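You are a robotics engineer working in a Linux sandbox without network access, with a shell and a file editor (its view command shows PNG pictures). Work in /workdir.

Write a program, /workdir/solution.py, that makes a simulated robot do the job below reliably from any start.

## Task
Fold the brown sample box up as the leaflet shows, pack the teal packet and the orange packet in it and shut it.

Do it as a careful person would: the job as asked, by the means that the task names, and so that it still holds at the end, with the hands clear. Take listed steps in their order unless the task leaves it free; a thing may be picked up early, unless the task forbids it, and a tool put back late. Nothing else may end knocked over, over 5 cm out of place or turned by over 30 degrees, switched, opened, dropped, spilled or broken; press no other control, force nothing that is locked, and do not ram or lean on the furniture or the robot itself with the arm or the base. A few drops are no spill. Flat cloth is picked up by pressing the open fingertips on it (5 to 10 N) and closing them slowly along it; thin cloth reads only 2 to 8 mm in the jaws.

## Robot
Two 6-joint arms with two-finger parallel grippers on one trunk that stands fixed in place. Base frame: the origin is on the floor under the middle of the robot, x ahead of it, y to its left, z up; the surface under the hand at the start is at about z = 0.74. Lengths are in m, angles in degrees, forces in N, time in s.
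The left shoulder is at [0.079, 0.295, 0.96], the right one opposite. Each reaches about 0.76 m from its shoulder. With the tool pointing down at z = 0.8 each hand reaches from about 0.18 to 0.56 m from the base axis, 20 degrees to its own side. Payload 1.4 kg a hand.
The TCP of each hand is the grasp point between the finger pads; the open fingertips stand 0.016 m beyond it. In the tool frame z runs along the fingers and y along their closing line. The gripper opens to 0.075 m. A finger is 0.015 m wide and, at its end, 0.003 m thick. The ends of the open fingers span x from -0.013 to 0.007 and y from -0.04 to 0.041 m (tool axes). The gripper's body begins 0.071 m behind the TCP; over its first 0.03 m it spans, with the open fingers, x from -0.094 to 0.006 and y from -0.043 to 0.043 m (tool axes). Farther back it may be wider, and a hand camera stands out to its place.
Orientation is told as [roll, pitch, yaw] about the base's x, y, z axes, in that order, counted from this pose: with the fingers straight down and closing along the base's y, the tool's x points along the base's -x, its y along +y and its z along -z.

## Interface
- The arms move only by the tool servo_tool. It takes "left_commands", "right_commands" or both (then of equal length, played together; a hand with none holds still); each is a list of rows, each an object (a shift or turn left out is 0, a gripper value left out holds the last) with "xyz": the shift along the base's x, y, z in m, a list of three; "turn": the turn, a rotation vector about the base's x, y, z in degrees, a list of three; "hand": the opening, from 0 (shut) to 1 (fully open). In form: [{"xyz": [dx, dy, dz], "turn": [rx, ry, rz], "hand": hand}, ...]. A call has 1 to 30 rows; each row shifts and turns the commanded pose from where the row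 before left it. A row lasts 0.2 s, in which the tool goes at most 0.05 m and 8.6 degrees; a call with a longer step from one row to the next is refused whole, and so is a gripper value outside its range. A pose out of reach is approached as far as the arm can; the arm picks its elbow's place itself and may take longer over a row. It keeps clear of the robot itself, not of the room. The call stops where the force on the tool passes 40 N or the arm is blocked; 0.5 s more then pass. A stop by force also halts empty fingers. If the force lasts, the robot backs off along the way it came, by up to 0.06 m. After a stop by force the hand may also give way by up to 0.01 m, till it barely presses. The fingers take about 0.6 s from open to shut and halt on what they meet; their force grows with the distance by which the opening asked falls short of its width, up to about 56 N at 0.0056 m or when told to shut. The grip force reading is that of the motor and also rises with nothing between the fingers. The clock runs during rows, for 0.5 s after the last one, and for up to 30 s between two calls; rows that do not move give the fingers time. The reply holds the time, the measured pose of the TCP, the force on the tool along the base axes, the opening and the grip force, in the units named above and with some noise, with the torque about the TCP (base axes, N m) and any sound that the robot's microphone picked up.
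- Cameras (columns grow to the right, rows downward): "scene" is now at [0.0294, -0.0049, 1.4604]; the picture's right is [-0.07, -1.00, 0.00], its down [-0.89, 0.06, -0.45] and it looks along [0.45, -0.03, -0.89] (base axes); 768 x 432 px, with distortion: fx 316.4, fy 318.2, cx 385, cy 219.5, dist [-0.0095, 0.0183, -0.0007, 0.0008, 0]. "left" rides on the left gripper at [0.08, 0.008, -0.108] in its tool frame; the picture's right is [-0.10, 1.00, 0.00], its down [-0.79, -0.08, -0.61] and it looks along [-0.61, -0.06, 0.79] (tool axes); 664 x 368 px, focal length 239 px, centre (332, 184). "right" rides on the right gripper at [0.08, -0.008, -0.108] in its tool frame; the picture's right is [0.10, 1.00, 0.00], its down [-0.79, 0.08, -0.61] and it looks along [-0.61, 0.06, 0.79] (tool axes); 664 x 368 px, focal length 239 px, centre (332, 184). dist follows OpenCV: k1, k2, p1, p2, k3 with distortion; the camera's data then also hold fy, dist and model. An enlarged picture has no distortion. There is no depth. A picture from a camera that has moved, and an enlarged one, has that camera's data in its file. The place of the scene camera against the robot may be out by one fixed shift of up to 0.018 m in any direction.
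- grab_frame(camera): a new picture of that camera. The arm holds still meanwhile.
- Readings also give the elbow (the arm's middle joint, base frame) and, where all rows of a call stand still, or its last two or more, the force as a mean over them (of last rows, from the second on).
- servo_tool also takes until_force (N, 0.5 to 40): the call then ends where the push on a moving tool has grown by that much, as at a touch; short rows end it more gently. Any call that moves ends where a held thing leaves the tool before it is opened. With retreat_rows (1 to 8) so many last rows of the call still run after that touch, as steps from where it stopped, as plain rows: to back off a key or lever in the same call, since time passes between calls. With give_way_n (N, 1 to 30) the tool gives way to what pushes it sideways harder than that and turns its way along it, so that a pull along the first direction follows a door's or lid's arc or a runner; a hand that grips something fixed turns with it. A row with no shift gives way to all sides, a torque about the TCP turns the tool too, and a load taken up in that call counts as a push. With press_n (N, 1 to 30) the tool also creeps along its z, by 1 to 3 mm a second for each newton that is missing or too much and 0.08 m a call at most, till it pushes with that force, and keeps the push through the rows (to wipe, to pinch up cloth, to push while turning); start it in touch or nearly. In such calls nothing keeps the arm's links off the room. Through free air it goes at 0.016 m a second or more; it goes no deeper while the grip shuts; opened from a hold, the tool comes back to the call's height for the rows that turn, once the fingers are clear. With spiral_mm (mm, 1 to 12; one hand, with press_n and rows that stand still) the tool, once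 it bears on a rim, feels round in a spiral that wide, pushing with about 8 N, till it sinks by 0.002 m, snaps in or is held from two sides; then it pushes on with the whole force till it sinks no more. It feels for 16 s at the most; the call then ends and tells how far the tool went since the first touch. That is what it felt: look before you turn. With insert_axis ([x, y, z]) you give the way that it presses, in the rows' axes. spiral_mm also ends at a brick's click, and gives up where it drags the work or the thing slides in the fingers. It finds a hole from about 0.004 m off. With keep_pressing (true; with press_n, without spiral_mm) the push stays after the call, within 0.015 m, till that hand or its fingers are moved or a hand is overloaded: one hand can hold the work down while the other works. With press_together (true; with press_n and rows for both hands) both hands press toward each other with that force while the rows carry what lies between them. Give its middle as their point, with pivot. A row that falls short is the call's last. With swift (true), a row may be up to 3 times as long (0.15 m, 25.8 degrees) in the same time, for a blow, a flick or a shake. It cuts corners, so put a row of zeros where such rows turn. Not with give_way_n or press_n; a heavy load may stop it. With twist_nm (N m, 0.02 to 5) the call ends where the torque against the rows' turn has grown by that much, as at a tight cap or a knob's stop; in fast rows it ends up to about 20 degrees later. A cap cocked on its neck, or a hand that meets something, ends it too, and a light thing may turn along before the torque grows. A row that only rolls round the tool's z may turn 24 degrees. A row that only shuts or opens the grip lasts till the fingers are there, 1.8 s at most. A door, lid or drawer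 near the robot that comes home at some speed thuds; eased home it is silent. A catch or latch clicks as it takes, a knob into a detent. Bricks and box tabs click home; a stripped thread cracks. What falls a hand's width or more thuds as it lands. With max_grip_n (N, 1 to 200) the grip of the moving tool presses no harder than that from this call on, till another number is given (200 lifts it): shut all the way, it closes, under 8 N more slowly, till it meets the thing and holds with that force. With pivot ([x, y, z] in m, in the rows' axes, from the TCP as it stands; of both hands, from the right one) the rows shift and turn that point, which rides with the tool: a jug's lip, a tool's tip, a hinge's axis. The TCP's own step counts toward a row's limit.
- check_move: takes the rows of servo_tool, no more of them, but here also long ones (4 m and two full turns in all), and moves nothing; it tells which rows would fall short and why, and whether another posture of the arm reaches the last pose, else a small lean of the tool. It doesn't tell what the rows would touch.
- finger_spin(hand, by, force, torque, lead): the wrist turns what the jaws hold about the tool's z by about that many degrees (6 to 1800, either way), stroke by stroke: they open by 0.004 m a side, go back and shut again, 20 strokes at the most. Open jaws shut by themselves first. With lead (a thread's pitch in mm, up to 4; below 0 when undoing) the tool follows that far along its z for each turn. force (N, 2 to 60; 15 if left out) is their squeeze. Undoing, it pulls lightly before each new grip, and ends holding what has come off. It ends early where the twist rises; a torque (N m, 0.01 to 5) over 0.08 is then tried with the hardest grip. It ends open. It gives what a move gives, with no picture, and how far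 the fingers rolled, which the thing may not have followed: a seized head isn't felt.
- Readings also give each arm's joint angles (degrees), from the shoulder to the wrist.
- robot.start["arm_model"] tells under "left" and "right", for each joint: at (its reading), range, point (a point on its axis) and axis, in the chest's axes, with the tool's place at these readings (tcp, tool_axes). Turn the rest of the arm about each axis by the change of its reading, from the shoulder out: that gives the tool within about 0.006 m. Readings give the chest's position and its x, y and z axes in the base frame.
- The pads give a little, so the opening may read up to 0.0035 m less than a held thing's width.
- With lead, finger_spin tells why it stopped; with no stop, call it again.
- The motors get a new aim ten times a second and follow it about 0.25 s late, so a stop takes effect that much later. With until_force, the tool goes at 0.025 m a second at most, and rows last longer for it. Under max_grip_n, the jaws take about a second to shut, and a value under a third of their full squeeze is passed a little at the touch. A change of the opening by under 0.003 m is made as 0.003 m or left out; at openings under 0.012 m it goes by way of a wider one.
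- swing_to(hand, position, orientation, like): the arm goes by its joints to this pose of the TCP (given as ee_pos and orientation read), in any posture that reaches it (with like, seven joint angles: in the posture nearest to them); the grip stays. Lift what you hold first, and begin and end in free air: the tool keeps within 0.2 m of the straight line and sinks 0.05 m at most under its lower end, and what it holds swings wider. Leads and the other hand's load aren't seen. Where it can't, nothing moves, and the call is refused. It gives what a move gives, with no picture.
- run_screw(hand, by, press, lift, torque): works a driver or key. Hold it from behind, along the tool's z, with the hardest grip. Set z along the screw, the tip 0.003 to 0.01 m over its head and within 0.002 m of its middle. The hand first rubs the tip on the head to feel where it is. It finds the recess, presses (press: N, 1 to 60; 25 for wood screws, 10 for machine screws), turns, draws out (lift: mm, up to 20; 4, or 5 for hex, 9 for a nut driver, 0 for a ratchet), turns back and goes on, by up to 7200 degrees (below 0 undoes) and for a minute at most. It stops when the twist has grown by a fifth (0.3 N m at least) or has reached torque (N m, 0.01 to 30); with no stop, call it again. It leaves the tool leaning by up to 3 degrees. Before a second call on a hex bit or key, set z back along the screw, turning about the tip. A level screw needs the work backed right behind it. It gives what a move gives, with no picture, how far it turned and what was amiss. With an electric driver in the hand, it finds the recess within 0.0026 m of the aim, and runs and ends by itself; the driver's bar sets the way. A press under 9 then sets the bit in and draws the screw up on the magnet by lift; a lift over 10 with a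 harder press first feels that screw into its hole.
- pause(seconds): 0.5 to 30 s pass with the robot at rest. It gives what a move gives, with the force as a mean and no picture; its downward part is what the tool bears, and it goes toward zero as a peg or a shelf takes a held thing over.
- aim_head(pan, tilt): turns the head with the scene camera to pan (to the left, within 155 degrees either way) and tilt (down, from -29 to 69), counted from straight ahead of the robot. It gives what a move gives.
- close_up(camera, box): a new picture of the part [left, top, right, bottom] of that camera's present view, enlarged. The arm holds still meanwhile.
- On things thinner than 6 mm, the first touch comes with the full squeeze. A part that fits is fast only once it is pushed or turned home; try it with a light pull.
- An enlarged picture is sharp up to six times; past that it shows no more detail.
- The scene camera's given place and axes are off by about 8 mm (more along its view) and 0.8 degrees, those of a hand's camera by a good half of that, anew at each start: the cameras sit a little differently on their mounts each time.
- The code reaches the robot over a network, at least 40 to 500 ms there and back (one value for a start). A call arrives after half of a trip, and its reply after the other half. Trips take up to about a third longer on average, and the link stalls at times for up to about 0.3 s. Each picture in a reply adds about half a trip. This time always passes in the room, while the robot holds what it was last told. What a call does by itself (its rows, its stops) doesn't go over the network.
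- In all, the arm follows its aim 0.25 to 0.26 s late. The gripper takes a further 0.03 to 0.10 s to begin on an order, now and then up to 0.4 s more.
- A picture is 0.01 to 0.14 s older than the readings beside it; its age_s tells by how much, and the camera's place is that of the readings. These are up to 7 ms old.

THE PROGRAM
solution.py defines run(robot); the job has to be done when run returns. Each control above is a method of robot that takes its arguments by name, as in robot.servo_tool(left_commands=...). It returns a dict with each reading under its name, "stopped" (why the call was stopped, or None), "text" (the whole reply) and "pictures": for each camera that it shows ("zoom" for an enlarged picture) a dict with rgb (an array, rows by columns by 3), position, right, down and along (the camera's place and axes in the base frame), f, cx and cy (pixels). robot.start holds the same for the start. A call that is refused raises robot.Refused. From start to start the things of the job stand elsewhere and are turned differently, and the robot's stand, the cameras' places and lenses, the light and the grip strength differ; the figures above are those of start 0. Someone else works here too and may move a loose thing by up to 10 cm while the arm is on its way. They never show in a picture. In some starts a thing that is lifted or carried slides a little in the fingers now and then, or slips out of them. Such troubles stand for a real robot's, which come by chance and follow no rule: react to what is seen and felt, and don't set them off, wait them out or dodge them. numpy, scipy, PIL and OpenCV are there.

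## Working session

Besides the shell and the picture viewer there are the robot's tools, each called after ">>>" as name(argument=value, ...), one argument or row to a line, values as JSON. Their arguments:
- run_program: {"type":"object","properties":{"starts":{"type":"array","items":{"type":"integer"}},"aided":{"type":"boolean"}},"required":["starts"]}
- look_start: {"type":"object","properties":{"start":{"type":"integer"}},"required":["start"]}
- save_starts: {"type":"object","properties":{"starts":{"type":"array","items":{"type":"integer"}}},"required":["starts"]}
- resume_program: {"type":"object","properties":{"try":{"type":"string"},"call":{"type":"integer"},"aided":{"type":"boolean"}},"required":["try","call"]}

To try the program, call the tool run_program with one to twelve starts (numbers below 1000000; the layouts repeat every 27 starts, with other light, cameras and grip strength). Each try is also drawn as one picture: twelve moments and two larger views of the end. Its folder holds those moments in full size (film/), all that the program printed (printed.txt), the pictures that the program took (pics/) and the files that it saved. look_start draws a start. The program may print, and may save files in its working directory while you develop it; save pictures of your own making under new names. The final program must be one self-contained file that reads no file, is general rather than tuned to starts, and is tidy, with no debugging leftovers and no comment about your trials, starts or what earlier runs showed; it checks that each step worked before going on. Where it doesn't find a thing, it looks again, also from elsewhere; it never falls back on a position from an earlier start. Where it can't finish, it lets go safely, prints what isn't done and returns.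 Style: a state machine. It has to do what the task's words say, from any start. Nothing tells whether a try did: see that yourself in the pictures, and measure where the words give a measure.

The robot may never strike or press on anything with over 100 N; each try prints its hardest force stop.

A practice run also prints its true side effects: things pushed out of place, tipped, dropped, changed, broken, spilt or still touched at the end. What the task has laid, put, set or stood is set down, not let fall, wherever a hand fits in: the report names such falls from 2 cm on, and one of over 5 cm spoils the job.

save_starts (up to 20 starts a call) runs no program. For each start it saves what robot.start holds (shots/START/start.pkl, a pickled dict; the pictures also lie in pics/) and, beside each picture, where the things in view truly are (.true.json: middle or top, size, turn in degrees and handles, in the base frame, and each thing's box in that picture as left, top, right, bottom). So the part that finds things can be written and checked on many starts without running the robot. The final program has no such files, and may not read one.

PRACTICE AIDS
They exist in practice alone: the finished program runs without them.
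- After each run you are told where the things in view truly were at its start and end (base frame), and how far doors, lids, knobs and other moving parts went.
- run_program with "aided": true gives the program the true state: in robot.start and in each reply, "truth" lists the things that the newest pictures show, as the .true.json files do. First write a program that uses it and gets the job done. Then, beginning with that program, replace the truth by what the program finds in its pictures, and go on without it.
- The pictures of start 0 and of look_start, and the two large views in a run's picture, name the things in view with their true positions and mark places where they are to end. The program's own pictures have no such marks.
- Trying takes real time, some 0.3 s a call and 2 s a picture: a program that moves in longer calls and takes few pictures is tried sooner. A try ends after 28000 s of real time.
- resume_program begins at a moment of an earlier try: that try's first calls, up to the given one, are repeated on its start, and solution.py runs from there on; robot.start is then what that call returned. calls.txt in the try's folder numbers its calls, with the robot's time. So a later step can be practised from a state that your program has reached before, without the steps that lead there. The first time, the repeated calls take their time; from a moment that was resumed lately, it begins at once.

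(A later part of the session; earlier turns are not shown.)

```bash
cd /workdir && ls && ls src dev && wc -l src/*.py && grep -h SWING runs/106_start*/log.txt | head -120
```

```text
dev
last.sh
mont.py
p.sh
pics
runs
shots
solution.py
solution_v8.py
src
src_v1
src_v2
src_v3
src_v4
src_v5
src_v6
src_v7
src_v8
src_v8_backup
start0
dev:
body.py
build.py
dry.py
dv.py
e1.py
e2.py
e3.py
e4.py
e5.py
e6.py
e7.py
e8.py
e9.py
ed.py
endmont.py
gapfit.py
gp.py
harness.py
lay.py
layouts.pkl
lib.py
mk.sh
mkstock.py
off.py
packmont.py
probe.py
q.py
rect.py
s1.py
stock
t1.py
t2.py
t3.py
tr.py
v4.py
vo.py
vt.py
x.py
x2.py
x_block.py
x_close.py
x_ear.py
zm.py

src:
a_head.py
b_arm.py
c_model.py
d_vision.py
e_find.py
f_rig.py
g_plan.py
h_work.py
i_job.py
   117 src/a_head.py
   249 src/b_arm.py
   153 src/c_model.py
   278 src/d_vision.py
   176 src/e_find.py
   310 src/f_rig.py
   180 src/g_plan.py
   353 src/h_work.py
   846 src/i_job.py
  2662 total
 [223] SWING back ear+ plan 26 seen -2 true -3 ear 27 tilt 2.3 side 90 m=0.40 cpu 0.9
 [227] SWING back ear+ plan 87 seen -3 true -4 ear 88 tilt 2.5 side 92 m=0.44 cpu 0.9
 [233] SWING back ear+ plan 149 seen 51 true 55 ear -6 tilt 9.5 side 100 m=0.45 cpu 2.4
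 [283] SWING back ear+ plan 48 seen -7 true -8 ear 55 tilt 5.7 side 94 m=0.35 cpu 1.0
 [287] SWING back ear+ plan 98 seen -5 true -6 ear 102 tilt 3.4 side 92 m=0.41 cpu 0.9
 [291] SWING back ear+ plan 149 seen -5 true -5 ear 155 tilt 5.4 side 94 m=0.42 cpu 0.7
 [321] SWING front ear- plan 40 seen -4 true -5 ear 44 tilt 3.5 side 91 m=0.41 cpu 0.8
 [325] SWING front ear- plan 94 seen 5 true 5 ear 86 tilt 0.7 side 92 m=0.48 cpu 2.0
 [331] SWING front ear- plan 149 seen 49 true 51 ear -1 tilt 1.2 side 90 m=0.47 cpu 2.2
 [382] SWING front ear- plan 53 seen -7 true -7 ear 59 tilt 5.2 side 90 m=0.43 cpu 0.7
 [386] SWING front ear- plan 101 seen -9 true -10 ear 109 tilt 4.6 side 91 m=0.51 cpu 0.8
 [390] SWING front ear- plan 149 seen -8 true -9 ear 157 tilt 4.6 side 92 m=0.41 cpu 0.8
 [434] SWING front ear+ plan 26 seen 2 true 1 ear 27 tilt 2.3 side 88 m=0.48 cpu 0.7
 [438] SWING front ear+ plan 87 seen 4 true 4 ear 91 tilt 2.3 side 91 m=0.44 cpu 0.8
 [442] SWING front ear+ plan 149 seen 4 true 4 ear 153 tilt 4.6 side 92 m=0.40 cpu 1.0
 [492] SWING back ear- plan 36 seen 4 true 3 ear 40 tilt 2.8 side 90 m=0.47 cpu 1.0
 [496] SWING back ear- plan 92 seen 8 true 7 ear 99 tilt 1.8 side 92 m=0.46 cpu 1.0
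 [500] SWING back ear- plan 149 seen 8 true 8 ear 158 tilt 3.0 side 92 m=0.35 cpu 0.9
 [225] SWING back ear+ plan 29 seen -1 true -1 ear 29 tilt 2.3 side 90 m=0.48 cpu 0.9
 [229] SWING back ear+ plan 88 seen 0 true -1 ear 87 tilt 2.8 side 92 m=0.49 cpu 0.9
 [233] SWING back ear+ plan 149 seen 0 true -1 ear 149 tilt 1.8 side 88 m=0.55 cpu 0.8
 [264] SWING front ear- plan 40 seen -4 true -4 ear 44 tilt 3.4 side 90 m=0.52 cpu 0.8
 [268] SWING front ear- plan 94 seen -4 true -5 ear 99 tilt 3.4 side 92 m=0.55 cpu 0.8
 [272] SWING front ear- plan 149 seen -5 true -5 ear 155 tilt 4.8 side 93 m=0.49 cpu 0.8
 [316] SWING front ear+ plan 28 seen -3 true -4 ear 23 tilt 1.8 side 89 m=0.57 cpu 0.7
 [320] SWING front ear+ plan 88 seen -2 true -2 ear 85 tilt 2.7 side 92 m=0.46 cpu 0.8
 [324] SWING front ear+ plan 149 seen -5 true -5 ear 144 tilt 5.9 side 92 m=0.52 cpu 1.7
 [371] SWING back ear- plan 40 seen 2 true 2 ear 42 tilt 4.6 side 90 m=0.54 cpu 0.9
 [375] SWING back ear- plan 94 seen 7 true 7 ear 101 tilt 4.2 side 92 m=0.51 cpu 0.9
 [379] SWING back ear- plan 149 seen 7 true 7 ear 157 tilt 5.7 side 92 m=0.39 cpu 0.8
 [249] SWING back ear+ plan 40 seen -1 true 1 ear 40 tilt 1.2 side 92 m=0.58 cpu 1.0
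 [253] SWING back ear+ plan 94 seen 11 true 13 ear 79 tilt 2.3 side 93 m=0.50 cpu 1.7
 [259] SWING back ear+ plan 149 seen 63 true 69 ear -23 tilt 2.1 side 92 m=0.53 cpu 2.5
 [293] SWING back ear- plan 26 seen 4 true 6 ear 28 tilt 2.8 side 87 m=0.57 cpu 0.8
 [297] SWING back ear- plan 87 seen 8 true 10 ear 94 tilt 1.8 side 91 m=0.49 cpu 1.0
 [301] SWING back ear- plan 149 seen 2 true 4 ear 151 tilt 0.0 side 94 m=0.49 cpu 0.9
 [345] SWING back ear+ plan 37 seen -1 true 1 ear 36 tilt 1.8 side 91 m=0.54 cpu 0.9
 [349] SWING back ear+ plan 92 seen 5 true 7 ear 84 tilt 2.5 side 92 m=0.56 cpu 1.0
 [355] SWING back ear+ plan 149 seen 52 true 55 ear -4 tilt 1.2 side 90 m=0.51 cpu 2.5
 [401] SWING back ear+ plan 51 seen -4 true -2 ear 54 tilt 2.8 side 90 m=0.57 cpu 1.0
 [405] SWING back ear+ plan 99 seen -7 true -5 ear 105 tilt 2.5 side 92 m=0.46 cpu 0.9
 [409] SWING back ear+ plan 149 seen -5 true -3 ear 154 tilt 0.0 side 90 m=0.55 cpu 0.8
 [435] SWING front ear- plan 25 seen -3 true -1 ear 28 tilt 2.5 side 91 m=0.49 cpu 0.7
 [439] SWING front ear- plan 86 seen 1 true 3 ear 84 tilt 2.5 side 92 m=0.53 cpu 0.7
 [443] SWING front ear- plan 149 seen 3 true 5 ear 146 tilt 5.2 side 92 m=0.54 cpu 1.5
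 [482] SWING front ear+ plan 39 seen -2 true -1 ear 36 tilt 1.9 side 90 m=0.59 cpu 0.6
 [486] SWING front ear+ plan 93 seen -3 true -1 ear 89 tilt 3.0 side 92 m=0.49 cpu 0.7
 [492] SWING front ear+ plan 149 seen -59 true -25 ear 18 tilt 2.4 side 89 m=0.48 cpu 2.3
 [525] SWING front ear+ plan 67 seen 6 true 8 ear 73 tilt 4.3 side 91 m=0.55 cpu 0.8
 [529] SWING front ear+ plan 107 seen 5 true 7 ear 112 tilt 3.9 side 92 m=0.51 cpu 0.8
 [533] SWING front ear+ plan 149 seen 0 true 2 ear 150 tilt 4.4 side 92 m=0.51 cpu 0.9
 [220] SWING back ear+ plan 30 seen -1 true -2 ear 30 tilt 1.2 side 90 m=0.57 cpu 0.9
 [224] SWING back ear+ plan 89 seen 5 true 4 ear 80 tilt 2.5 side 92 m=0.55 cpu 1.0
 [230] SWING back ear+ plan 149 seen 59 true 57 ear -12 tilt 0.9 side 90 m=0.51 cpu 2.4
 [263] SWING back ear- plan 39 seen -4 true -5 ear 34 tilt 2.5 side 90 m=0.47 cpu 0.9
 [267] SWING back ear- plan 93 seen -5 true -6 ear 87 tilt 3.5 side 91 m=0.47 cpu 1.0
 [271] SWING back ear- plan 149 seen -6 true -7 ear 142 tilt 6.4 side 91 m=0.50 cpu 1.6
 [315] SWING back ear+ plan 45 seen -1 true -2 ear 46 tilt 2.3 side 92 m=0.55 cpu 1.0
 [319] SWING back ear+ plan 96 seen 7 true 6 ear 86 tilt 2.5 side 92 m=0.55 cpu 0.9
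 [325] SWING back ear+ plan 149 seen 54 true 53 ear -6 tilt 3.3 side 92 m=0.51 cpu 2.4
 [376] SWING back ear+ plan 47 seen -4 true -5 ear 50 tilt 1.2 side 92 m=0.52 cpu 0.9
 [380] SWING back ear+ plan 97 seen 3 true 1 ear 91 tilt 2.5 side 92 m=0.52 cpu 0.9
 [384] SWING back ear+ plan 149 seen 4 true 3 ear 143 tilt 2.3 side 93 m=0.55 cpu 0.7
 [409] SWING front ear- plan 39 seen -4 true -5 ear 43 tilt 2.3 side 92 m=0.47 cpu 0.7
 [413] SWING front ear- plan 93 seen 3 true 1 ear 89 tilt 1.9 side 92 m=0.51 cpu 0.7
 [419] SWING front ear- plan 149 seen 55 true 33 ear 13 tilt 1.2 side 90 m=0.51 cpu 2.1
 [454] SWING front ear- plan 62 seen 1 true 0 ear 60 tilt 4.1 side 88 m=0.49 cpu 0.9
 [458] SWING front ear- plan 105 seen 2 true 0 ear 102 tilt 3.5 side 88 m=0.44 cpu 0.9
 [462] SWING front ear- plan 149 seen 3 true 2 ear 145 tilt 3.5 side 88 m=0.49 cpu 1.0
 [505] SWING front ear+ plan 30 seen -1 true -3 ear 28 tilt 1.1 side 90 m=0.59 cpu 1.0
 [509] SWING front ear+ plan 89 seen -3 true -4 ear 83 tilt 3.0 side 92 m=0.45 cpu 0.8
 [513] SWING front ear+ plan 149 seen -6 true -7 ear 142 tilt 6.2 side 92 m=0.47 cpu 1.5
 [216] SWING back ear+ plan 38 seen 0 true -2 ear 38 tilt 1.2 side 92 m=0.50 cpu 0.9
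 [221] SWING back ear+ plan 93 seen 21 true -33 ear 69 tilt 2.6 side 92 m=0.44 cpu 1.7
 [254] SWING front ear+ plan 40 seen -3 true -5 ear 35 tilt 2.3 side 89 m=0.53 cpu 0.6
 [258] SWING front ear+ plan 94 seen -2 true -4 ear 90 tilt 2.3 side 91 m=0.53 cpu 0.8
 [262] SWING front ear+ plan 149 seen -2 true -4 ear 146 tilt 3.5 side 90 m=0.52 cpu 0.9
 [288] SWING back ear+ plan 69 seen 2 true 1 ear 66 tilt 4.6 side 89 m=0.48 cpu 1.0
 [292] SWING back ear+ plan 108 seen 2 true 1 ear 105 tilt 5.1 side 90 m=0.50 cpu 0.9
 [296] SWING back ear+ plan 149 seen 2 true 1 ear 144 tilt 7.0 side 91 m=0.51 cpu 0.7
 [340] SWING front ear- plan 30 seen -5 true -6 ear 35 tilt 4.1 side 90 m=0.46 cpu 0.7
 [344] SWING front ear- plan 89 seen -8 true -9 ear 98 tilt 4.6 side 92 m=0.54 cpu 0.8
 [348] SWING front ear- plan 149 seen -7 true -8 ear 157 tilt 5.9 side 93 m=0.48 cpu 0.8
 [393] SWING back ear- plan 29 seen 2 true 1 ear 30 tilt 2.8 side 91 m=0.51 cpu 0.9
 [397] SWING back ear- plan 88 seen 5 true 4 ear 93 tilt 3.2 side 92 m=0.53 cpu 0.8
 [401] SWING back ear- plan 149 seen 5 true 4 ear 155 tilt 4.1 side 92 m=0.41 cpu 0.8
 [221] SWING back ear+ plan 39 seen 0 true -1 ear 39 tilt 1.9 side 92 m=0.52 cpu 0.9
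 [225] SWING back ear+ plan 93 seen 19 true 18 ear 71 tilt 2.5 side 94 m=0.49 cpu 1.8
 [231] SWING back ear+ plan 149 seen 76 true 60 ear -24 tilt 2.8 side 91 m=0.48 cpu 2.3
 [283] SWING back ear- plan 23 seen 0 true -1 ear 22 tilt 2.5 side 89 m=0.54 cpu 1.0
 [287] SWING back ear- plan 85 seen 3 true 2 ear 86 tilt 2.3 side 92 m=0.49 cpu 1.0
 [291] SWING back ear- plan 149 seen 0 true -1 ear 148 tilt 2.3 side 89 m=0.54 cpu 0.9
 [331] SWING back ear+ plan 37 seen -2 true -3 ear 38 tilt 1.2 side 92 m=0.50 cpu 0.9
 [335] SWING back ear+ plan 92 seen 11 true 10 ear 79 tilt 2.5 side 93 m=0.51 cpu 1.8
 [341] SWING back ear+ plan 149 seen 63 true 28 ear 15 tilt 1.1 side 89 m=0.52 cpu 2.5
 [389] SWING back ear+ plan 62 seen -3 true -4 ear 65 tilt 2.5 side 92 m=0.49 cpu 1.0
 [393] SWING back ear+ plan 105 seen 0 true -1 ear 103 tilt 2.8 side 92 m=0.47 cpu 0.9
 [397] SWING back ear+ plan 149 seen 0 true -1 ear 149 tilt 1.2 side 88 m=0.50 cpu 0.8
 [423] SWING front ear- plan 23 seen -2 true -4 ear 26 tilt 2.3 side 90 m=0.49 cpu 0.7
 [427] SWING front ear- plan 85 seen 1 true 0 ear 84 tilt 2.3 side 92 m=0.48 cpu 0.6
 [432] SWING front ear- plan 149 seen 45 true 28 ear 24 tilt 0.0 side 89 m=0.50 cpu 2.2
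 [467] SWING front ear- plan 72 seen 2 true 1 ear 69 tilt 4.3 side 89 m=0.49 cpu 1.0
 [471] SWING front ear- plan 110 seen 2 true 1 ear 108 tilt 4.1 side 89 m=0.45 cpu 1.1
 [475] SWING front ear- plan 149 seen 4 true 3 ear 144 tilt 4.2 side 89 m=0.47 cpu 1.0
 [519] SWING front ear+ plan 39 seen -1 true -3 ear 37 tilt 1.2 side 90 m=0.55 cpu 0.7
 [523] SWING front ear+ plan 93 seen -3 true -4 ear 89 tilt 2.5 side 92 m=0.48 cpu 0.8
 [529] SWING front ear+ plan 149 seen -59 true -33 ear 13 tilt 2.8 side 90 m=0.46 cpu 2.4
 [564] SWING front ear+ plan 63 seen 3 true 1 ear 66 tilt 6.6 side 92 m=0.52 cpu 0.7
 [568] SWING front ear+ plan 105 seen 3 true 2 ear 109 tilt 5.9 side 92 m=0.49 cpu 0.8
 [572] SWING front ear+ plan 149 seen 0 true -1 ear 150 tilt 7.0 side 92 m=0.52 cpu 0.9
 [199] SWING back ear+ plan 32 seen 0 true 0 ear 31 tilt 3.5 side 89 m=0.52 cpu 0.9
 [203] SWING back ear+ plan 90 seen -2 true -2 ear 90 tilt 4.1 side 92 m=0.47 cpu 0.9
 [207] SWING back ear+ plan 149 seen 0 true 0 ear 148 tilt 4.6 side 90 m=0.53 cpu 0.8
 [233] SWING front ear- plan 34 seen -5 true -5 ear 39 tilt 3.5 side 91 m=0.49 cpu 0.7
 [237] SWING front ear- plan 91 seen -6 true -6 ear 96 tilt 4.1 side 92 m=0.51 cpu 0.8
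 [241] SWING front ear- plan 149 seen -5 true -5 ear 154 tilt 5.3 side 93 m=0.46 cpu 0.8
 [287] SWING front ear+ plan 32 seen -1 true -1 ear 31 tilt 3.4 side 88 m=0.58 cpu 1.0
 [291] SWING front ear+ plan 90 seen 2 true 2 ear 91 tilt 3.6 side 90 m=0.47 cpu 0.8
 [295] SWING front ear+ plan 149 seen 2 true 2 ear 151 tilt 5.1 side 91 m=0.51 cpu 1.0
 [339] SWING back ear- plan 35 seen 3 true 3 ear 38 tilt 3.5 side 90 m=0.53 cpu 0.9
```

```bash
cd /workdir && diff -r src src_v8 | head -200
```

```text
diff -r src/h_work.py src_v8/h_work.py
109,111d108
<     def views(self):
<         return [self.close_view(self.carton.corners())] + [self.rig.view(arm.name) for arm in self.rig.arms]
< 
114c111
<         views = self.views()
---
>         views = [self.close_view(self.carton.corners())] + [self.rig.view(arm.name) for arm in self.rig.arms]
diff -r src/i_job.py src_v8/i_job.py
8d7
< BEARING = 8
216c215,218
<         """Turn in an ear by stages, bearing on the far end of its side so that the blank stays put."""
---
>         """Turn in an ear, bearing on the far end of its side (harder if it is half in) so that the blank stays put."""
>         def bearing(name):
>             return 5 if self.carton.angles[name] < 20 else 9
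> 
223c225
<                 return [upright] + [state.pitched(58 * end, -BEARING * end) for state in (upright, turned)]
---
>                 return [upright] + [state.pitched(58 * end, -bearing(name) * end) for state in (upright, turned)]
229,244c231,232
<         self.unsure = {self.held[arm].name: 40}
<         self.lead(arm, plan[1], press=BEARING * MM)
<         for share in (0.27, 0.63, 1.0):
<             self.lead(arm, between(*plan[1:], share)[-1], press=BEARING * MM)
<             self.check_swing(arm)
<         self.overbend(arm, plan[2:], 153, 15, BEARING * MM)
<         return self.decide
< 
<     def check_swing(self, arm):
<         """If the blank has swung round with the pinched ear, swing it back, so that it is not let go off the table."""
<         name, planned = self.held[arm].name, self.carton.laid()
<         seen = measured(self.carton, self.views(), {"shift": 0.012, "turn": 5, name: 30}).carton
<         swing = abs(wrap(seen.yaw - planned.yaw))
<         if swing > 20:
<             self.lead(arm, planned, planned.bent({name: KEPT_SHARE[1][0] * max(0.0, planned.angles[name] - swing)}), press=0)
<             raise Trouble(f"the blank has swung round with its {name}")
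---
>         self.overbend(arm, plan, 153, 15, bearing(self.held[arm].name) * MM)
>         return self.decide
```

```bash
cd /workdir && sed -n 1,430p src/i_job.py
```

```text
# ---------------------------------------------------------------- the job

SAG = 12
DOUBLE_WALL = 9.5 * MM
SQUARE_SIDE, SQUARE_EAR, SQUARE_WING = 79, 82, 87
BEARING = 8
FLUSH = 4.5
TUCKING_GAPE = 29
FOLDING_DOWN = [(-50, 27, 0, 46), (-47, 22, 0, 32), (-49, 14, 0, 26)]
FLATTENING = [(47, 50), (45, 15), (21, 17), (3, 25), (-8, 24), (-16, 21), (-22, 16), (-25, 10)]
GRIP_DEPTH = 11
PACKET_GRIP = 8
PACKET_GRIPS = [turn(ACROSS, lean) @ axes(-UP, flip * ACROSS) for lean, flip in ((15, -1), (0, 1), (27, -1))]
SETTING_DOWN = [(22, 80), (22, 40), (32, 30), (28, 19.5 - GRIP_DEPTH)]
FRONT_ASTRAY = {"front": 4, "top": 4, "inner": 30}
LID_ASTRAY = {"back": 30, "lid": 30, "flap": 60}
MOST_TRIES = {"decide": 200, "recover": 30}


def setting_down(half, arm, R):
    """The stroke that puts a packet into one half of the box, with a finger sliding down close to the side wall."""
    return Stroke(arm, [(half * x, 5, z, 0, 54) for x, z in SETTING_DOWN], R)


class Job(Bench):
    """The state machine. Each state does one step, looks at the result and returns the next state."""

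    def __init__(self, robot):
        super().__init__(robot)
        self.tries = Counter()
        self.calibrated = False
        self.pressed = False
        self.order = list(COLOURS)
        self.laid = set()

    def survey(self):
        self.reset_aims()
        for pan, tilt in ((0, 58), (-20, 52), (20, 52)):
            self.rig.call("aim_head", pan=pan, tilt=tilt)
            self.overview = self.rig.view("scene")
            fit = self.spot(Carton.lying(0.4, 0.0, 0.0), {})
            if fit.match > 0.2:
                self.carton = fit.carton
                self.take_stock()
                return self.calibrate
        raise Trouble("the blank is not to be seen")

    def spot(self, carton, doubt):
        """The best fit of a carton folded like this one, anywhere in the overview."""
        guesses = brown_guesses(carton, self.overview)
        view = self.close_view(np.vstack([guess.corners() for guess in guesses]))
        return max((measured(guess, [view], doubt) for guess in guesses), key=lambda fit: fit.evidence)

    def take_stock(self):
        """Find the table's edges, the packets and the other things in the overview."""
        self.corner = table_corner(self.overview, self.carton)
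        view = self.close_view(TABLE_TOP)
        found = {colour: find_packet(view, colour) or find_packet(self.overview, colour) for colour in COLOURS}
        self.packets = {colour: pose for colour, pose in found.items() if pose}
        known = [self.carton.corners([name]) for name in NAMES] + [p(PACKET_CORNERS) for p in self.packets.values()]
        self.things = other_things(self.overview, self.corner, known)

    def calibrate(self):
        calibration = Calibration(self.rig, self.carton)
        before = self.close_view(self.carton.corners())
        calibration.sight(before, (8, 6, 4, 3, 2, 1.5))
        for arm in self.rig.arms:
            obstacles = self.obstacles(arm).plus(self.carton.dots() + 0.02 * UP)
            options = [joints for far in (0.25, 0.33) for y in (-40, 30, 90)
                       for joints in self.lookouts(arm, self.carton.at(0, y), obstacles, 0.025, 40, far)]
            chosen = options[:1]
            while len(chosen) < 9:
                wrists = [np.array(group)[:, 3:] * [1, 1, 0.6] for group in (options, chosen)]
                chosen.append(options[cdist(*wrists).min(1).argmax()])
            for joints in sorted(chosen, key=lambda q: q[5]):
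                self.travel(arm, joints, WIDE, obstacles)
                calibration.sight(self.rig.view(arm.name), (28, 20, 14, 10, 7, 5, 3, 2, 1.5))
                calibration.solve()
            self.park(arm)
        for view in list(calibration.sightings):
            calibration.sight(view, (8, 6, 4, 3, 2, 1.5))
        calibration.solve()
        self.carton = calibration.carton
        before.place(self.rig.camera_of(before))
        after = self.close_view(self.carton.corners())
        then, now = (measured(self.carton, [view], {}).carton for view in (before, after))
        if np.abs(then.corners() - now.corners()).max() > 5 * MM:
            raise Trouble("the blank was moved meanwhile")
        self.overview = self.rig.view("scene")
        self.take_stock()
        self.calibrated = True
        return self.decide

    def lacking(self):
        """The states whose work is still to be done, in the leaflet's order."""
        angles = self.carton.angles

        def least(names):
            return min(angles[name] for name in names)

        standing = not self.locked and angles["inner"] > 85
        tucked = self.carton.gape < 16 and angles["flap"] > 72
        work = [(self.lay_flat, self.carton.tilt > 10),
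                (self.first_side, angles[self.right_side()] < 30 and abs(abs(self.carton.yaw) - 90) < 50),
                (self.turn_round, angles["side+"] < 30),
                (self.second_side, angles["side-"] < 30),
                (self.square_side, least(SIDES) < SQUARE_SIDE and max(angles[name] for name in EARS) < 30),
                (self.turn_ear, angles["front"] < 30 and least(EARS) < SQUARE_EAR),
                (self.raise_front, angles["front"] < 30),
                (self.press_front, standing and self.tries["press_front"] < 2 * self.tries["lock_front"]),
                (self.lock_front, not self.locked),
                (self.raise_back, angles["back"] < 25),
                (self.raise_wing, least(WINGS) < 35),
                (self.square_wing, not tucked and least(WINGS) < SQUARE_WING),
                (self.bend_flap, angles["flap"] < 35),
                (self.bend_lid, angles["lid"] < 26),
                (self.reseat, set(self.packed) - self.laid),
                (self.pack, len(self.packed) < len(COLOURS)),
                (self.shut, not tucked),
                (self.press_home, not self.pressed or self.carton.gape > FLUSH)]
        return [state for state, lacks in work if lacks]

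    def decide(self):
        return [*self.lacking(), self.finish][0]

    def lay_flat(self):
        """Set the carton, which has tipped over a crease, back on its base."""
        walls = [self.wall_pinches(arm, name) for arm in self.rig.arms for name in SIDES]
        plan = [self.carton, self.carton.resting(False)]
        options = max(walls, key=lambda options: best_pinch(options, plan, self.surroundings(), self.carton)[1])
        self.lead(options[0].arm, self.grasp(options, plan)[-1], press=0)
        self.let_go(options[0].arm)
        self.look()
        return self.decide

    def right_side(self):
        return "side+" if self.carton.yaw < 0 else "side-"

    def first_side(self):
        """Slide the side that faces right over the table's edge, where it can be pinched, and raise it."""
        name = self.right_side()
        options = pinches(self.right, name, [23], [0, -20, 20, -35, 35], range(-60, 31, 10))

        def best(carton):
            raised = carton.moved(Pose([0, 0.03, 0])).bent({name: 100})
            plans = [[carton.bent({name: first}), carton.bent({name: 50}), raised] for first in (12, 22)]
            return easiest(plans, lambda plan, _: best_pinch(options, plan, self.surroundings(), carton, 0.9)[1], 0.9)

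        plan, score = best(self.carton)
        if score > 0.7:
            self.overbend(self.right, self.grasp(options, plan), 100, 0)
            return self.decide
        x, y, _ = self.carton.pose.p
        shifts = [np.array([np.clip(x, 0.39, 0.42) - x, self.corner[1] + inside * MM - y, 0])
                  for inside in range(85, 45, -5)]
        shift = feasible(easiest(shifts, lambda shift, _: best(self.carton.moved(Pose(shift)))[1], 0.9), "pinch a side")
        far = -20 if name == "side+" else 20
        self.drag([self.right], [(far, y, 1.5) for y in (30, 0, -30)], shift - [0, 6 * MM, 0])
        return self.decide

    def turn_round(self):
        """Turn a blank whose lid points at the robot, by the side that stands."""
        if self.carton.angles["side-"] < 70:
            return self.square_side
        if self.carton.yaw > 0:
            self.carry(Carton.lying(0.44, self.corner[1] + 0.14, 175))
        self.carry(Carton.lying(0.41, self.corner[1] + 0.07, -100))
        return self.decide

    def second_side(self):
        """Tip the blank by its right side, so that the left hand can pinch the other side."""
        if self.carton.angles["side+"] < 45:
            return self.square_side
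        holds = pinches(self.right, "side+", [23], [0], SQUARE_FIRST)
        grips = pinches(self.left, "side-", [23], [0, -20, 20], range(-30, 61, 10))

        def tipping(carton):
            return [carton, carton.pitched(262, 18).bent({"side+": carton.angles["side+"] - SAG})]

        def raising(tipped):
            flat = tipped.pitched(262, -tipped.tilt).laid()
            return [tipped.bent({"side-": 15}), flat.bent({"side-": 50}), flat.bent({"side-": 100})]

        def rate(carton):
            plan = tipping(carton)
            score = best_pinch(grips, raising(plan[-1]), self.surroundings(), plan[-1], 0.9)[1]
            score = min(score, (carton.at(0, 250)[1] - self.corner[1]) / 0.02)
            return min(score, best_pinch(holds, plan, self.surroundings(), carton, 0.9)[1]) if score > 0 else score

        self.arrange(rate, yaws=range(-120, -59, 10))
        self.lead(self.right, *self.grasp(holds, tipping(self.carton))[1:], press=0)
        self.stand_by(self.left)
        self.look(**{"side+": 4})
        plan = self.grasp(grips, raising(self.carton))
        self.let_go(self.right)
        self.park(self.right)
        self.overbend(self.left, plan, 100, 0)
        self.look(**{"side+": 6})
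        return self.decide

    def square_side(self):
        """Hold a side over the base for so long that it stays upright; the second one has less room for that."""
        def way(arm, name):
            return (pinches(arm, name, [28, 33], [0], sorted(range(-40, 41, 10), key=abs)),
                    lambda carton: [carton, carton.bent({name: peak})])

        peak = 148 if max(self.carton.angles[name] for name in SIDES) < 65 else 139
        ways = [way(arm, name) for arm in (self.right, self.left) for name in SIDES
                if 30 <= self.carton.angles[name] < SQUARE_SIDE]
        self.overbend(*self.prepare(ways), 152, 60)
        return self.decide

    def turn_ear(self):
        """Turn in an ear by stages, bearing on the far end of its side so that the blank stays put."""
        def way(arm, name):
            down, end = (1 if name in ("front ear+", "back ear-") else -1), (1 if "back" in name else -1)

            def plan_for(carton):
                upright = carton.bent({PANELS[name].parent: 89})
                turned = upright.bent({name: 149})
                return [upright] + [state.pitched(58 * end, -BEARING * end) for state in (upright, turned)]

            return pinches(arm, name, [45, 48], [3 * down], down * np.array([90, 75, 105, 60])), plan_for

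        arm, plan = self.prepare([way(arm, name) for name in EARS if self.carton.angles[name] < SQUARE_EAR
                                  for arm in (self.right, self.left)])
        self.unsure = {self.held[arm].name: 40}
        self.lead(arm, plan[1], press=BEARING * MM)
        for share in (0.27, 0.63, 1.0):
            self.lead(arm, between(*plan[1:], share)[-1], press=BEARING * MM)
            self.check_swing(arm)
        self.overbend(arm, plan[2:], 153, 15, BEARING * MM)
        return self.decide

    def check_swing(self, arm):
        """If the blank has swung round with the pinched ear, swing it back, so that it is not let go off the table."""
        name, planned = self.held[arm].name, self.carton.laid()
        seen = measured(self.carton, self.views(), {"shift": 0.012, "turn": 5, name: 30}).carton
        swing = abs(wrap(seen.yaw - planned.yaw))
        if swing > 20:
            self.lead(arm, planned, planned.bent({name: KEPT_SHARE[1][0] * max(0.0, planned.angles[name] - swing)}), press=0)
            raise Trouble(f"the blank has swung round with its {name}")

    def roll(self, name, rest):
        """Fold a wall up by rolling the carton over that crease and back, so that the table does the bending."""
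        y = PANELS[name].pivot[1] / MM

        def plan_for(carton):
            return [carton.pitched(y, np.sign(y) * a).bent({name: max(a, carton.angles[name])})
                    for a in 88 - np.abs(steps(-88, 88, 11))]

        arm, plan = self.prepare([(self.wall_pinches(arm, side), plan_for)
                                  for arm in (self.right, self.left) for side in SIDES])
        self.unsure = {name: 40}
        self.lead(arm, *plan[1:9], press=6 * MM)
        self.rig.wait(10)
        self.lead(arm, *plan[9:], press=2 * MM)
        self.carton = self.carton.bent({name: rest})
        self.let_go(arm)
        self.look(**{name: 12})
        return self.decide

    def raise_front(self):
        return self.roll("front", 49)

    def folding_keys(self):
        """The way (y, z, tilt, opening) by which the inner wall is brought up, over the ears and down.

        While it is straight, the back of the inner finger pushes it.
        Once it is bent, the outer finger raises the front wall.
        """
        now = Carton(Pose(), self.carton.angles)
        up = now.bent({"front": 90, "top": now.angles["top"] + 15})
        start, way = now.bent({"front": now.angles["front"] - 20}), []
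        if now.angles["top"] + now.angles["inner"] < 60:
            for state in through([start, up, up.bent({"top": 92, "inner": 18})], 15):
                face, edge = (state.on("inner", 0, -116.5 - out, -2)[1:] / MM for out in (31, 45))
                z = min(face[1], edge[1] - 17) if edge[0] < face[0] else face[1]
                way.append((min(face[0], edge[0] - 0.36 * (edge[1] - z)) - 25, z, 0, 46))
            way.insert(0, (min(way[0][0], now.on("inner", 0, -164.5)[1] / MM - 39), *way[0][1:]))
        else:
            for state, tilt in [(state, 35) for state in between(start, up)] + [(up, 22), (up, 10)]:
                way.append((*state.on("front", 0, -100, -2)[1:] / MM + 33 * toward(tilt)[:2], tilt, 66))
        y, z, tilt, opening = way[0]
        return [(*[y, z] + 40 * toward(90 + tilt)[:2], tilt, opening), *way, *FOLDING_DOWN]

    def wall_press(self, arm, joints, carton):
        """The other hand's easiest way onto the top of the front wall, beside the arm that pinches it."""
        edgewise = itertools.product([-58], (0, -20, -35), (45, 30, 60), (0, 180, 35, 215, -35, 145))
        flatwise = [(-58 + 8 * np.sign(across), across, along, spin)
                    for across in (-50, -60, 50, 60) for along in (0, 20, 35) for spin in (90, 270)]
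        presses = [Press(self.rig.other(arm), [(end * 55, y, 51 + z, 0, 0) for z in (HOVER, -3)],
                         turn(ACROSS, across) @ turn(ALONG, end * along) @ axes(-UP, toward(spin)))
                   for y, across, along, spin in [*edgewise, *flatwise] for end in (1, -1)]
        return best_helper(presses, arm, [joints], PINCHED, carton.pose, self.surroundings())

    def folding_team(self, carton):
        pushes = [push for x in (0, -22, 22)
                  for push in strokes(self.rig.arms, [(x, *key) for key in self.folding_keys()])]
        holds = pins(self.rig.arms, [(x, y, 1.5) for y in (95, 135, 175) for x in (0, -40, 40)
                                     if (carton.at(x, y)[:2] - self.corner).min() > 0.012])
        spared = carton.dots([name for name in NAMES if "front" not in name and name not in ("top", "inner")])

        def pressing(push):
            return self.wall_press(push.arm, push.arm.joints_for(push.on(carton.pose)[-1][0]), carton)[1]

        return best_team(pushes, holds, carton.pose, self.surroundings(), (spared, carton.dots()), pressing)

    def lock_front(self):
        """Fold the inner wall down and pinch it to the front wall, while the other hand presses its tabs home."""
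        push, hold = self.team_up(self.folding_team)
        arm = push.arm
        self.begin(hold, self.carton.pose)
        self.begin(push, self.carton.pose)
        self.confirm()
        self.pin(hold, self.carton.pose, BEAR_DOWN)
        keys = push.on(self.carton.pose)
        self.rig.follow(arm, [keys[0][0]])
        self.rig.settle(arm)
        self.unsure = FRONT_ASTRAY
        for opening, stage in itertools.groupby(keys, key=lambda key: key[1]):
            self.rig.grip(arm, opening, max_grip_n=15)
            self.rig.insist(arm, [pose for pose, _ in stage], np.eye(3) if opening > 0.04 else [UP], 0.045, 5 * MM)
        self.held[arm] = Pinch(arm, "front", 0, 0, 0, 1)
        self.pinch_walls(arm, keys[-1][0])
        self.carton = self.carton.bent(FOLDED_FRONT)
        self.let_go(hold.arm)
        if not self.locked:
            self.press_tabs(arm)
        self.let_go(arm)
        self.look()
        return self.decide

    def pinch_walls(self, arm, pose):
        """Squeeze the inner wall against the front wall, easing upward if its tabs catch on the base."""
        for rise in (0, 7, 14):
            self.rig.follow(arm, [pose + rise * MM * UP])
            self.rig.squeeze(arm, DOUBLE_WALL, 30)
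            if arm.width < 14 * MM:
                break
        self.rig.follow(arm, [pose + -LEAN_ON * UP])
        if not self.locked:
            self.rig.squeeze(arm, 0.0, 30)
        if not 7 * MM < arm.width < 14 * MM:
            raise Trouble("the inner wall did not fold down")

    def press_tabs(self, arm):
        """Press on the top of the front wall, which that arm pinches, and work its fingers till the tabs click."""
        press, score = self.wall_press(arm, arm.joints, self.carton)
        if score < -0.7:
            raise Trouble("the top of the front wall is out of reach")
        self.begin(press, self.carton.pose)
        self.confirm()
        self.unsure = FRONT_ASTRAY
        self.pin(press, self.carton.pose)
        for force in (10, 15, 21, 28):
            if not self.locked:
                self.rig.bear_down(press.arm, force)
            for opening in (DOUBLE_WALL + 3.5 * MM, DOUBLE_WALL, 0.0):
                if not self.locked:
                    self.rig.squeeze(arm, opening, 30)
        self.rig.bear_down(press.arm, 0)
        if not self.locked:
            raise Trouble("the tabs did not click home")
        self.let_go(press.arm)

    def press_front(self):
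        """Press on the inner crease of a front wall that stands with its tabs in the mouths of their slots."""
        y = (-56, -54, -58)[self.tries["press_front"] % 3 - 1]
        presses = [Press(arm, [(0, y, 51 + z, 0, 0) for z in (HOVER, -3)],
                         turn(ACROSS, -8) @ turn(ALONG, along) @ axes(-UP, flip * ACROSS))
                   for along in (0, 15, -15, 30, -30) for arm in self.rig.arms for flip in (1, -1)]
        self.arrange(lambda carton: best_stroke(presses, carton.pose, self.surroundings())[1])
        press = feasible(best_stroke(presses, self.carton.pose, self.surroundings()), "press on the front wall")
        self.begin(press, self.carton.pose)
        self.confirm()
        self.unsure = FRONT_ASTRAY
        self.pin(press, self.carton.pose)
        for force in (12, 18, 24, 30):
            if not self.locked:
                self.rig.bear_down(press.arm, force)
                self.rig.wait(2)
        self.rig.bear_down(press.arm, 0)
        if not self.locked:
            raise Trouble("the tabs did not click home")
        self.let_go(press.arm)
        self.look()
        return self.decide

    def raise_back(self):
        return self.roll("back", 38)

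    def bend_on_lid(self, names, peak, most, dwell, yaws):
        def way(arm, name):
            end = -1 if name == "wing-" else 1
            return (pinches(arm, name, [22], -end * np.array([20, 5]), end * np.array([15, 0, 30, -15, 45, -30])),
                    lambda carton: [carton.bent({name: max(12, carton.angles[name])}), carton.bent({name: peak})])

        ways = [way(arm, name) for name in names for arm in (self.right, self.left)]
        self.overbend(*self.prepare(ways, yaws=yaws), most, dwell, 3 * MM)
        return self.decide

    def raise_wing(self):
        return self.bend_on_lid([n for n in WINGS if self.carton.angles[n] < 35], 105, 115, 0, range(-150, -29, 15))

    def wing_team(self, name, carton):
        """The strokes for folding a wing flat onto the lid and for pressing the lid onto the table meanwhile."""
        end, back = (1 if name == "wing+" else -1), carton.angles["back"]
        keys = [(end * (67.2 + out), 180, z, 0, 0) for out, z in FLATTENING]
        pushes = [Stroke(arm, keys, turn(ACROSS, along) @ turn(ALONG, end * lean) @ axes(-UP, toward(spin)))
                  for along in (0, 15, -15, 30, -30) for lean in (25, 15) for spin in (0, 180, 30, 210, -30, 150)
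                  for arm in self.rig.arms]
        holds = [Stroke(arm, [(-end * x, 61.5 + out * toward(a)[0], HOVER + out * toward(a)[1], 0, 0)
                              for a in steps(back + 8, 0, 12)], R)
                 for R in downward((15, 28, 40)) if end * R[0, 2] > 0.1
                 for arm in self.rig.arms for x, out in ((30, 115), (30, 85))]
        tipped = carton.resting(True)
        frame = tipped.frames["back"]
        spared = tipped.dots([other for other in NAMES if other != name]), tipped.dots()
        team, score = best_team(pushes, holds, frame, self.surroundings(), spared)
        return team, min(score, (frame([0, 0.19, 0])[:2] - self.corner).min() / 0.03, max(CRAMPED, self.room([tipped])))

    def square_wing(self):
        """Fold each wing flat onto the lid, so that it springs back to a little past square."""
        names = [name for name in WINGS if self.carton.angles[name] < SQUARE_WING]
        self.arrange(lambda carton: min(self.wing_team(name, carton)[1] for name in names), range(-165, -14, 15))
        for name in names:
            push, hold = feasible(self.wing_team(name, self.carton), f"fold the {name} flat")
```

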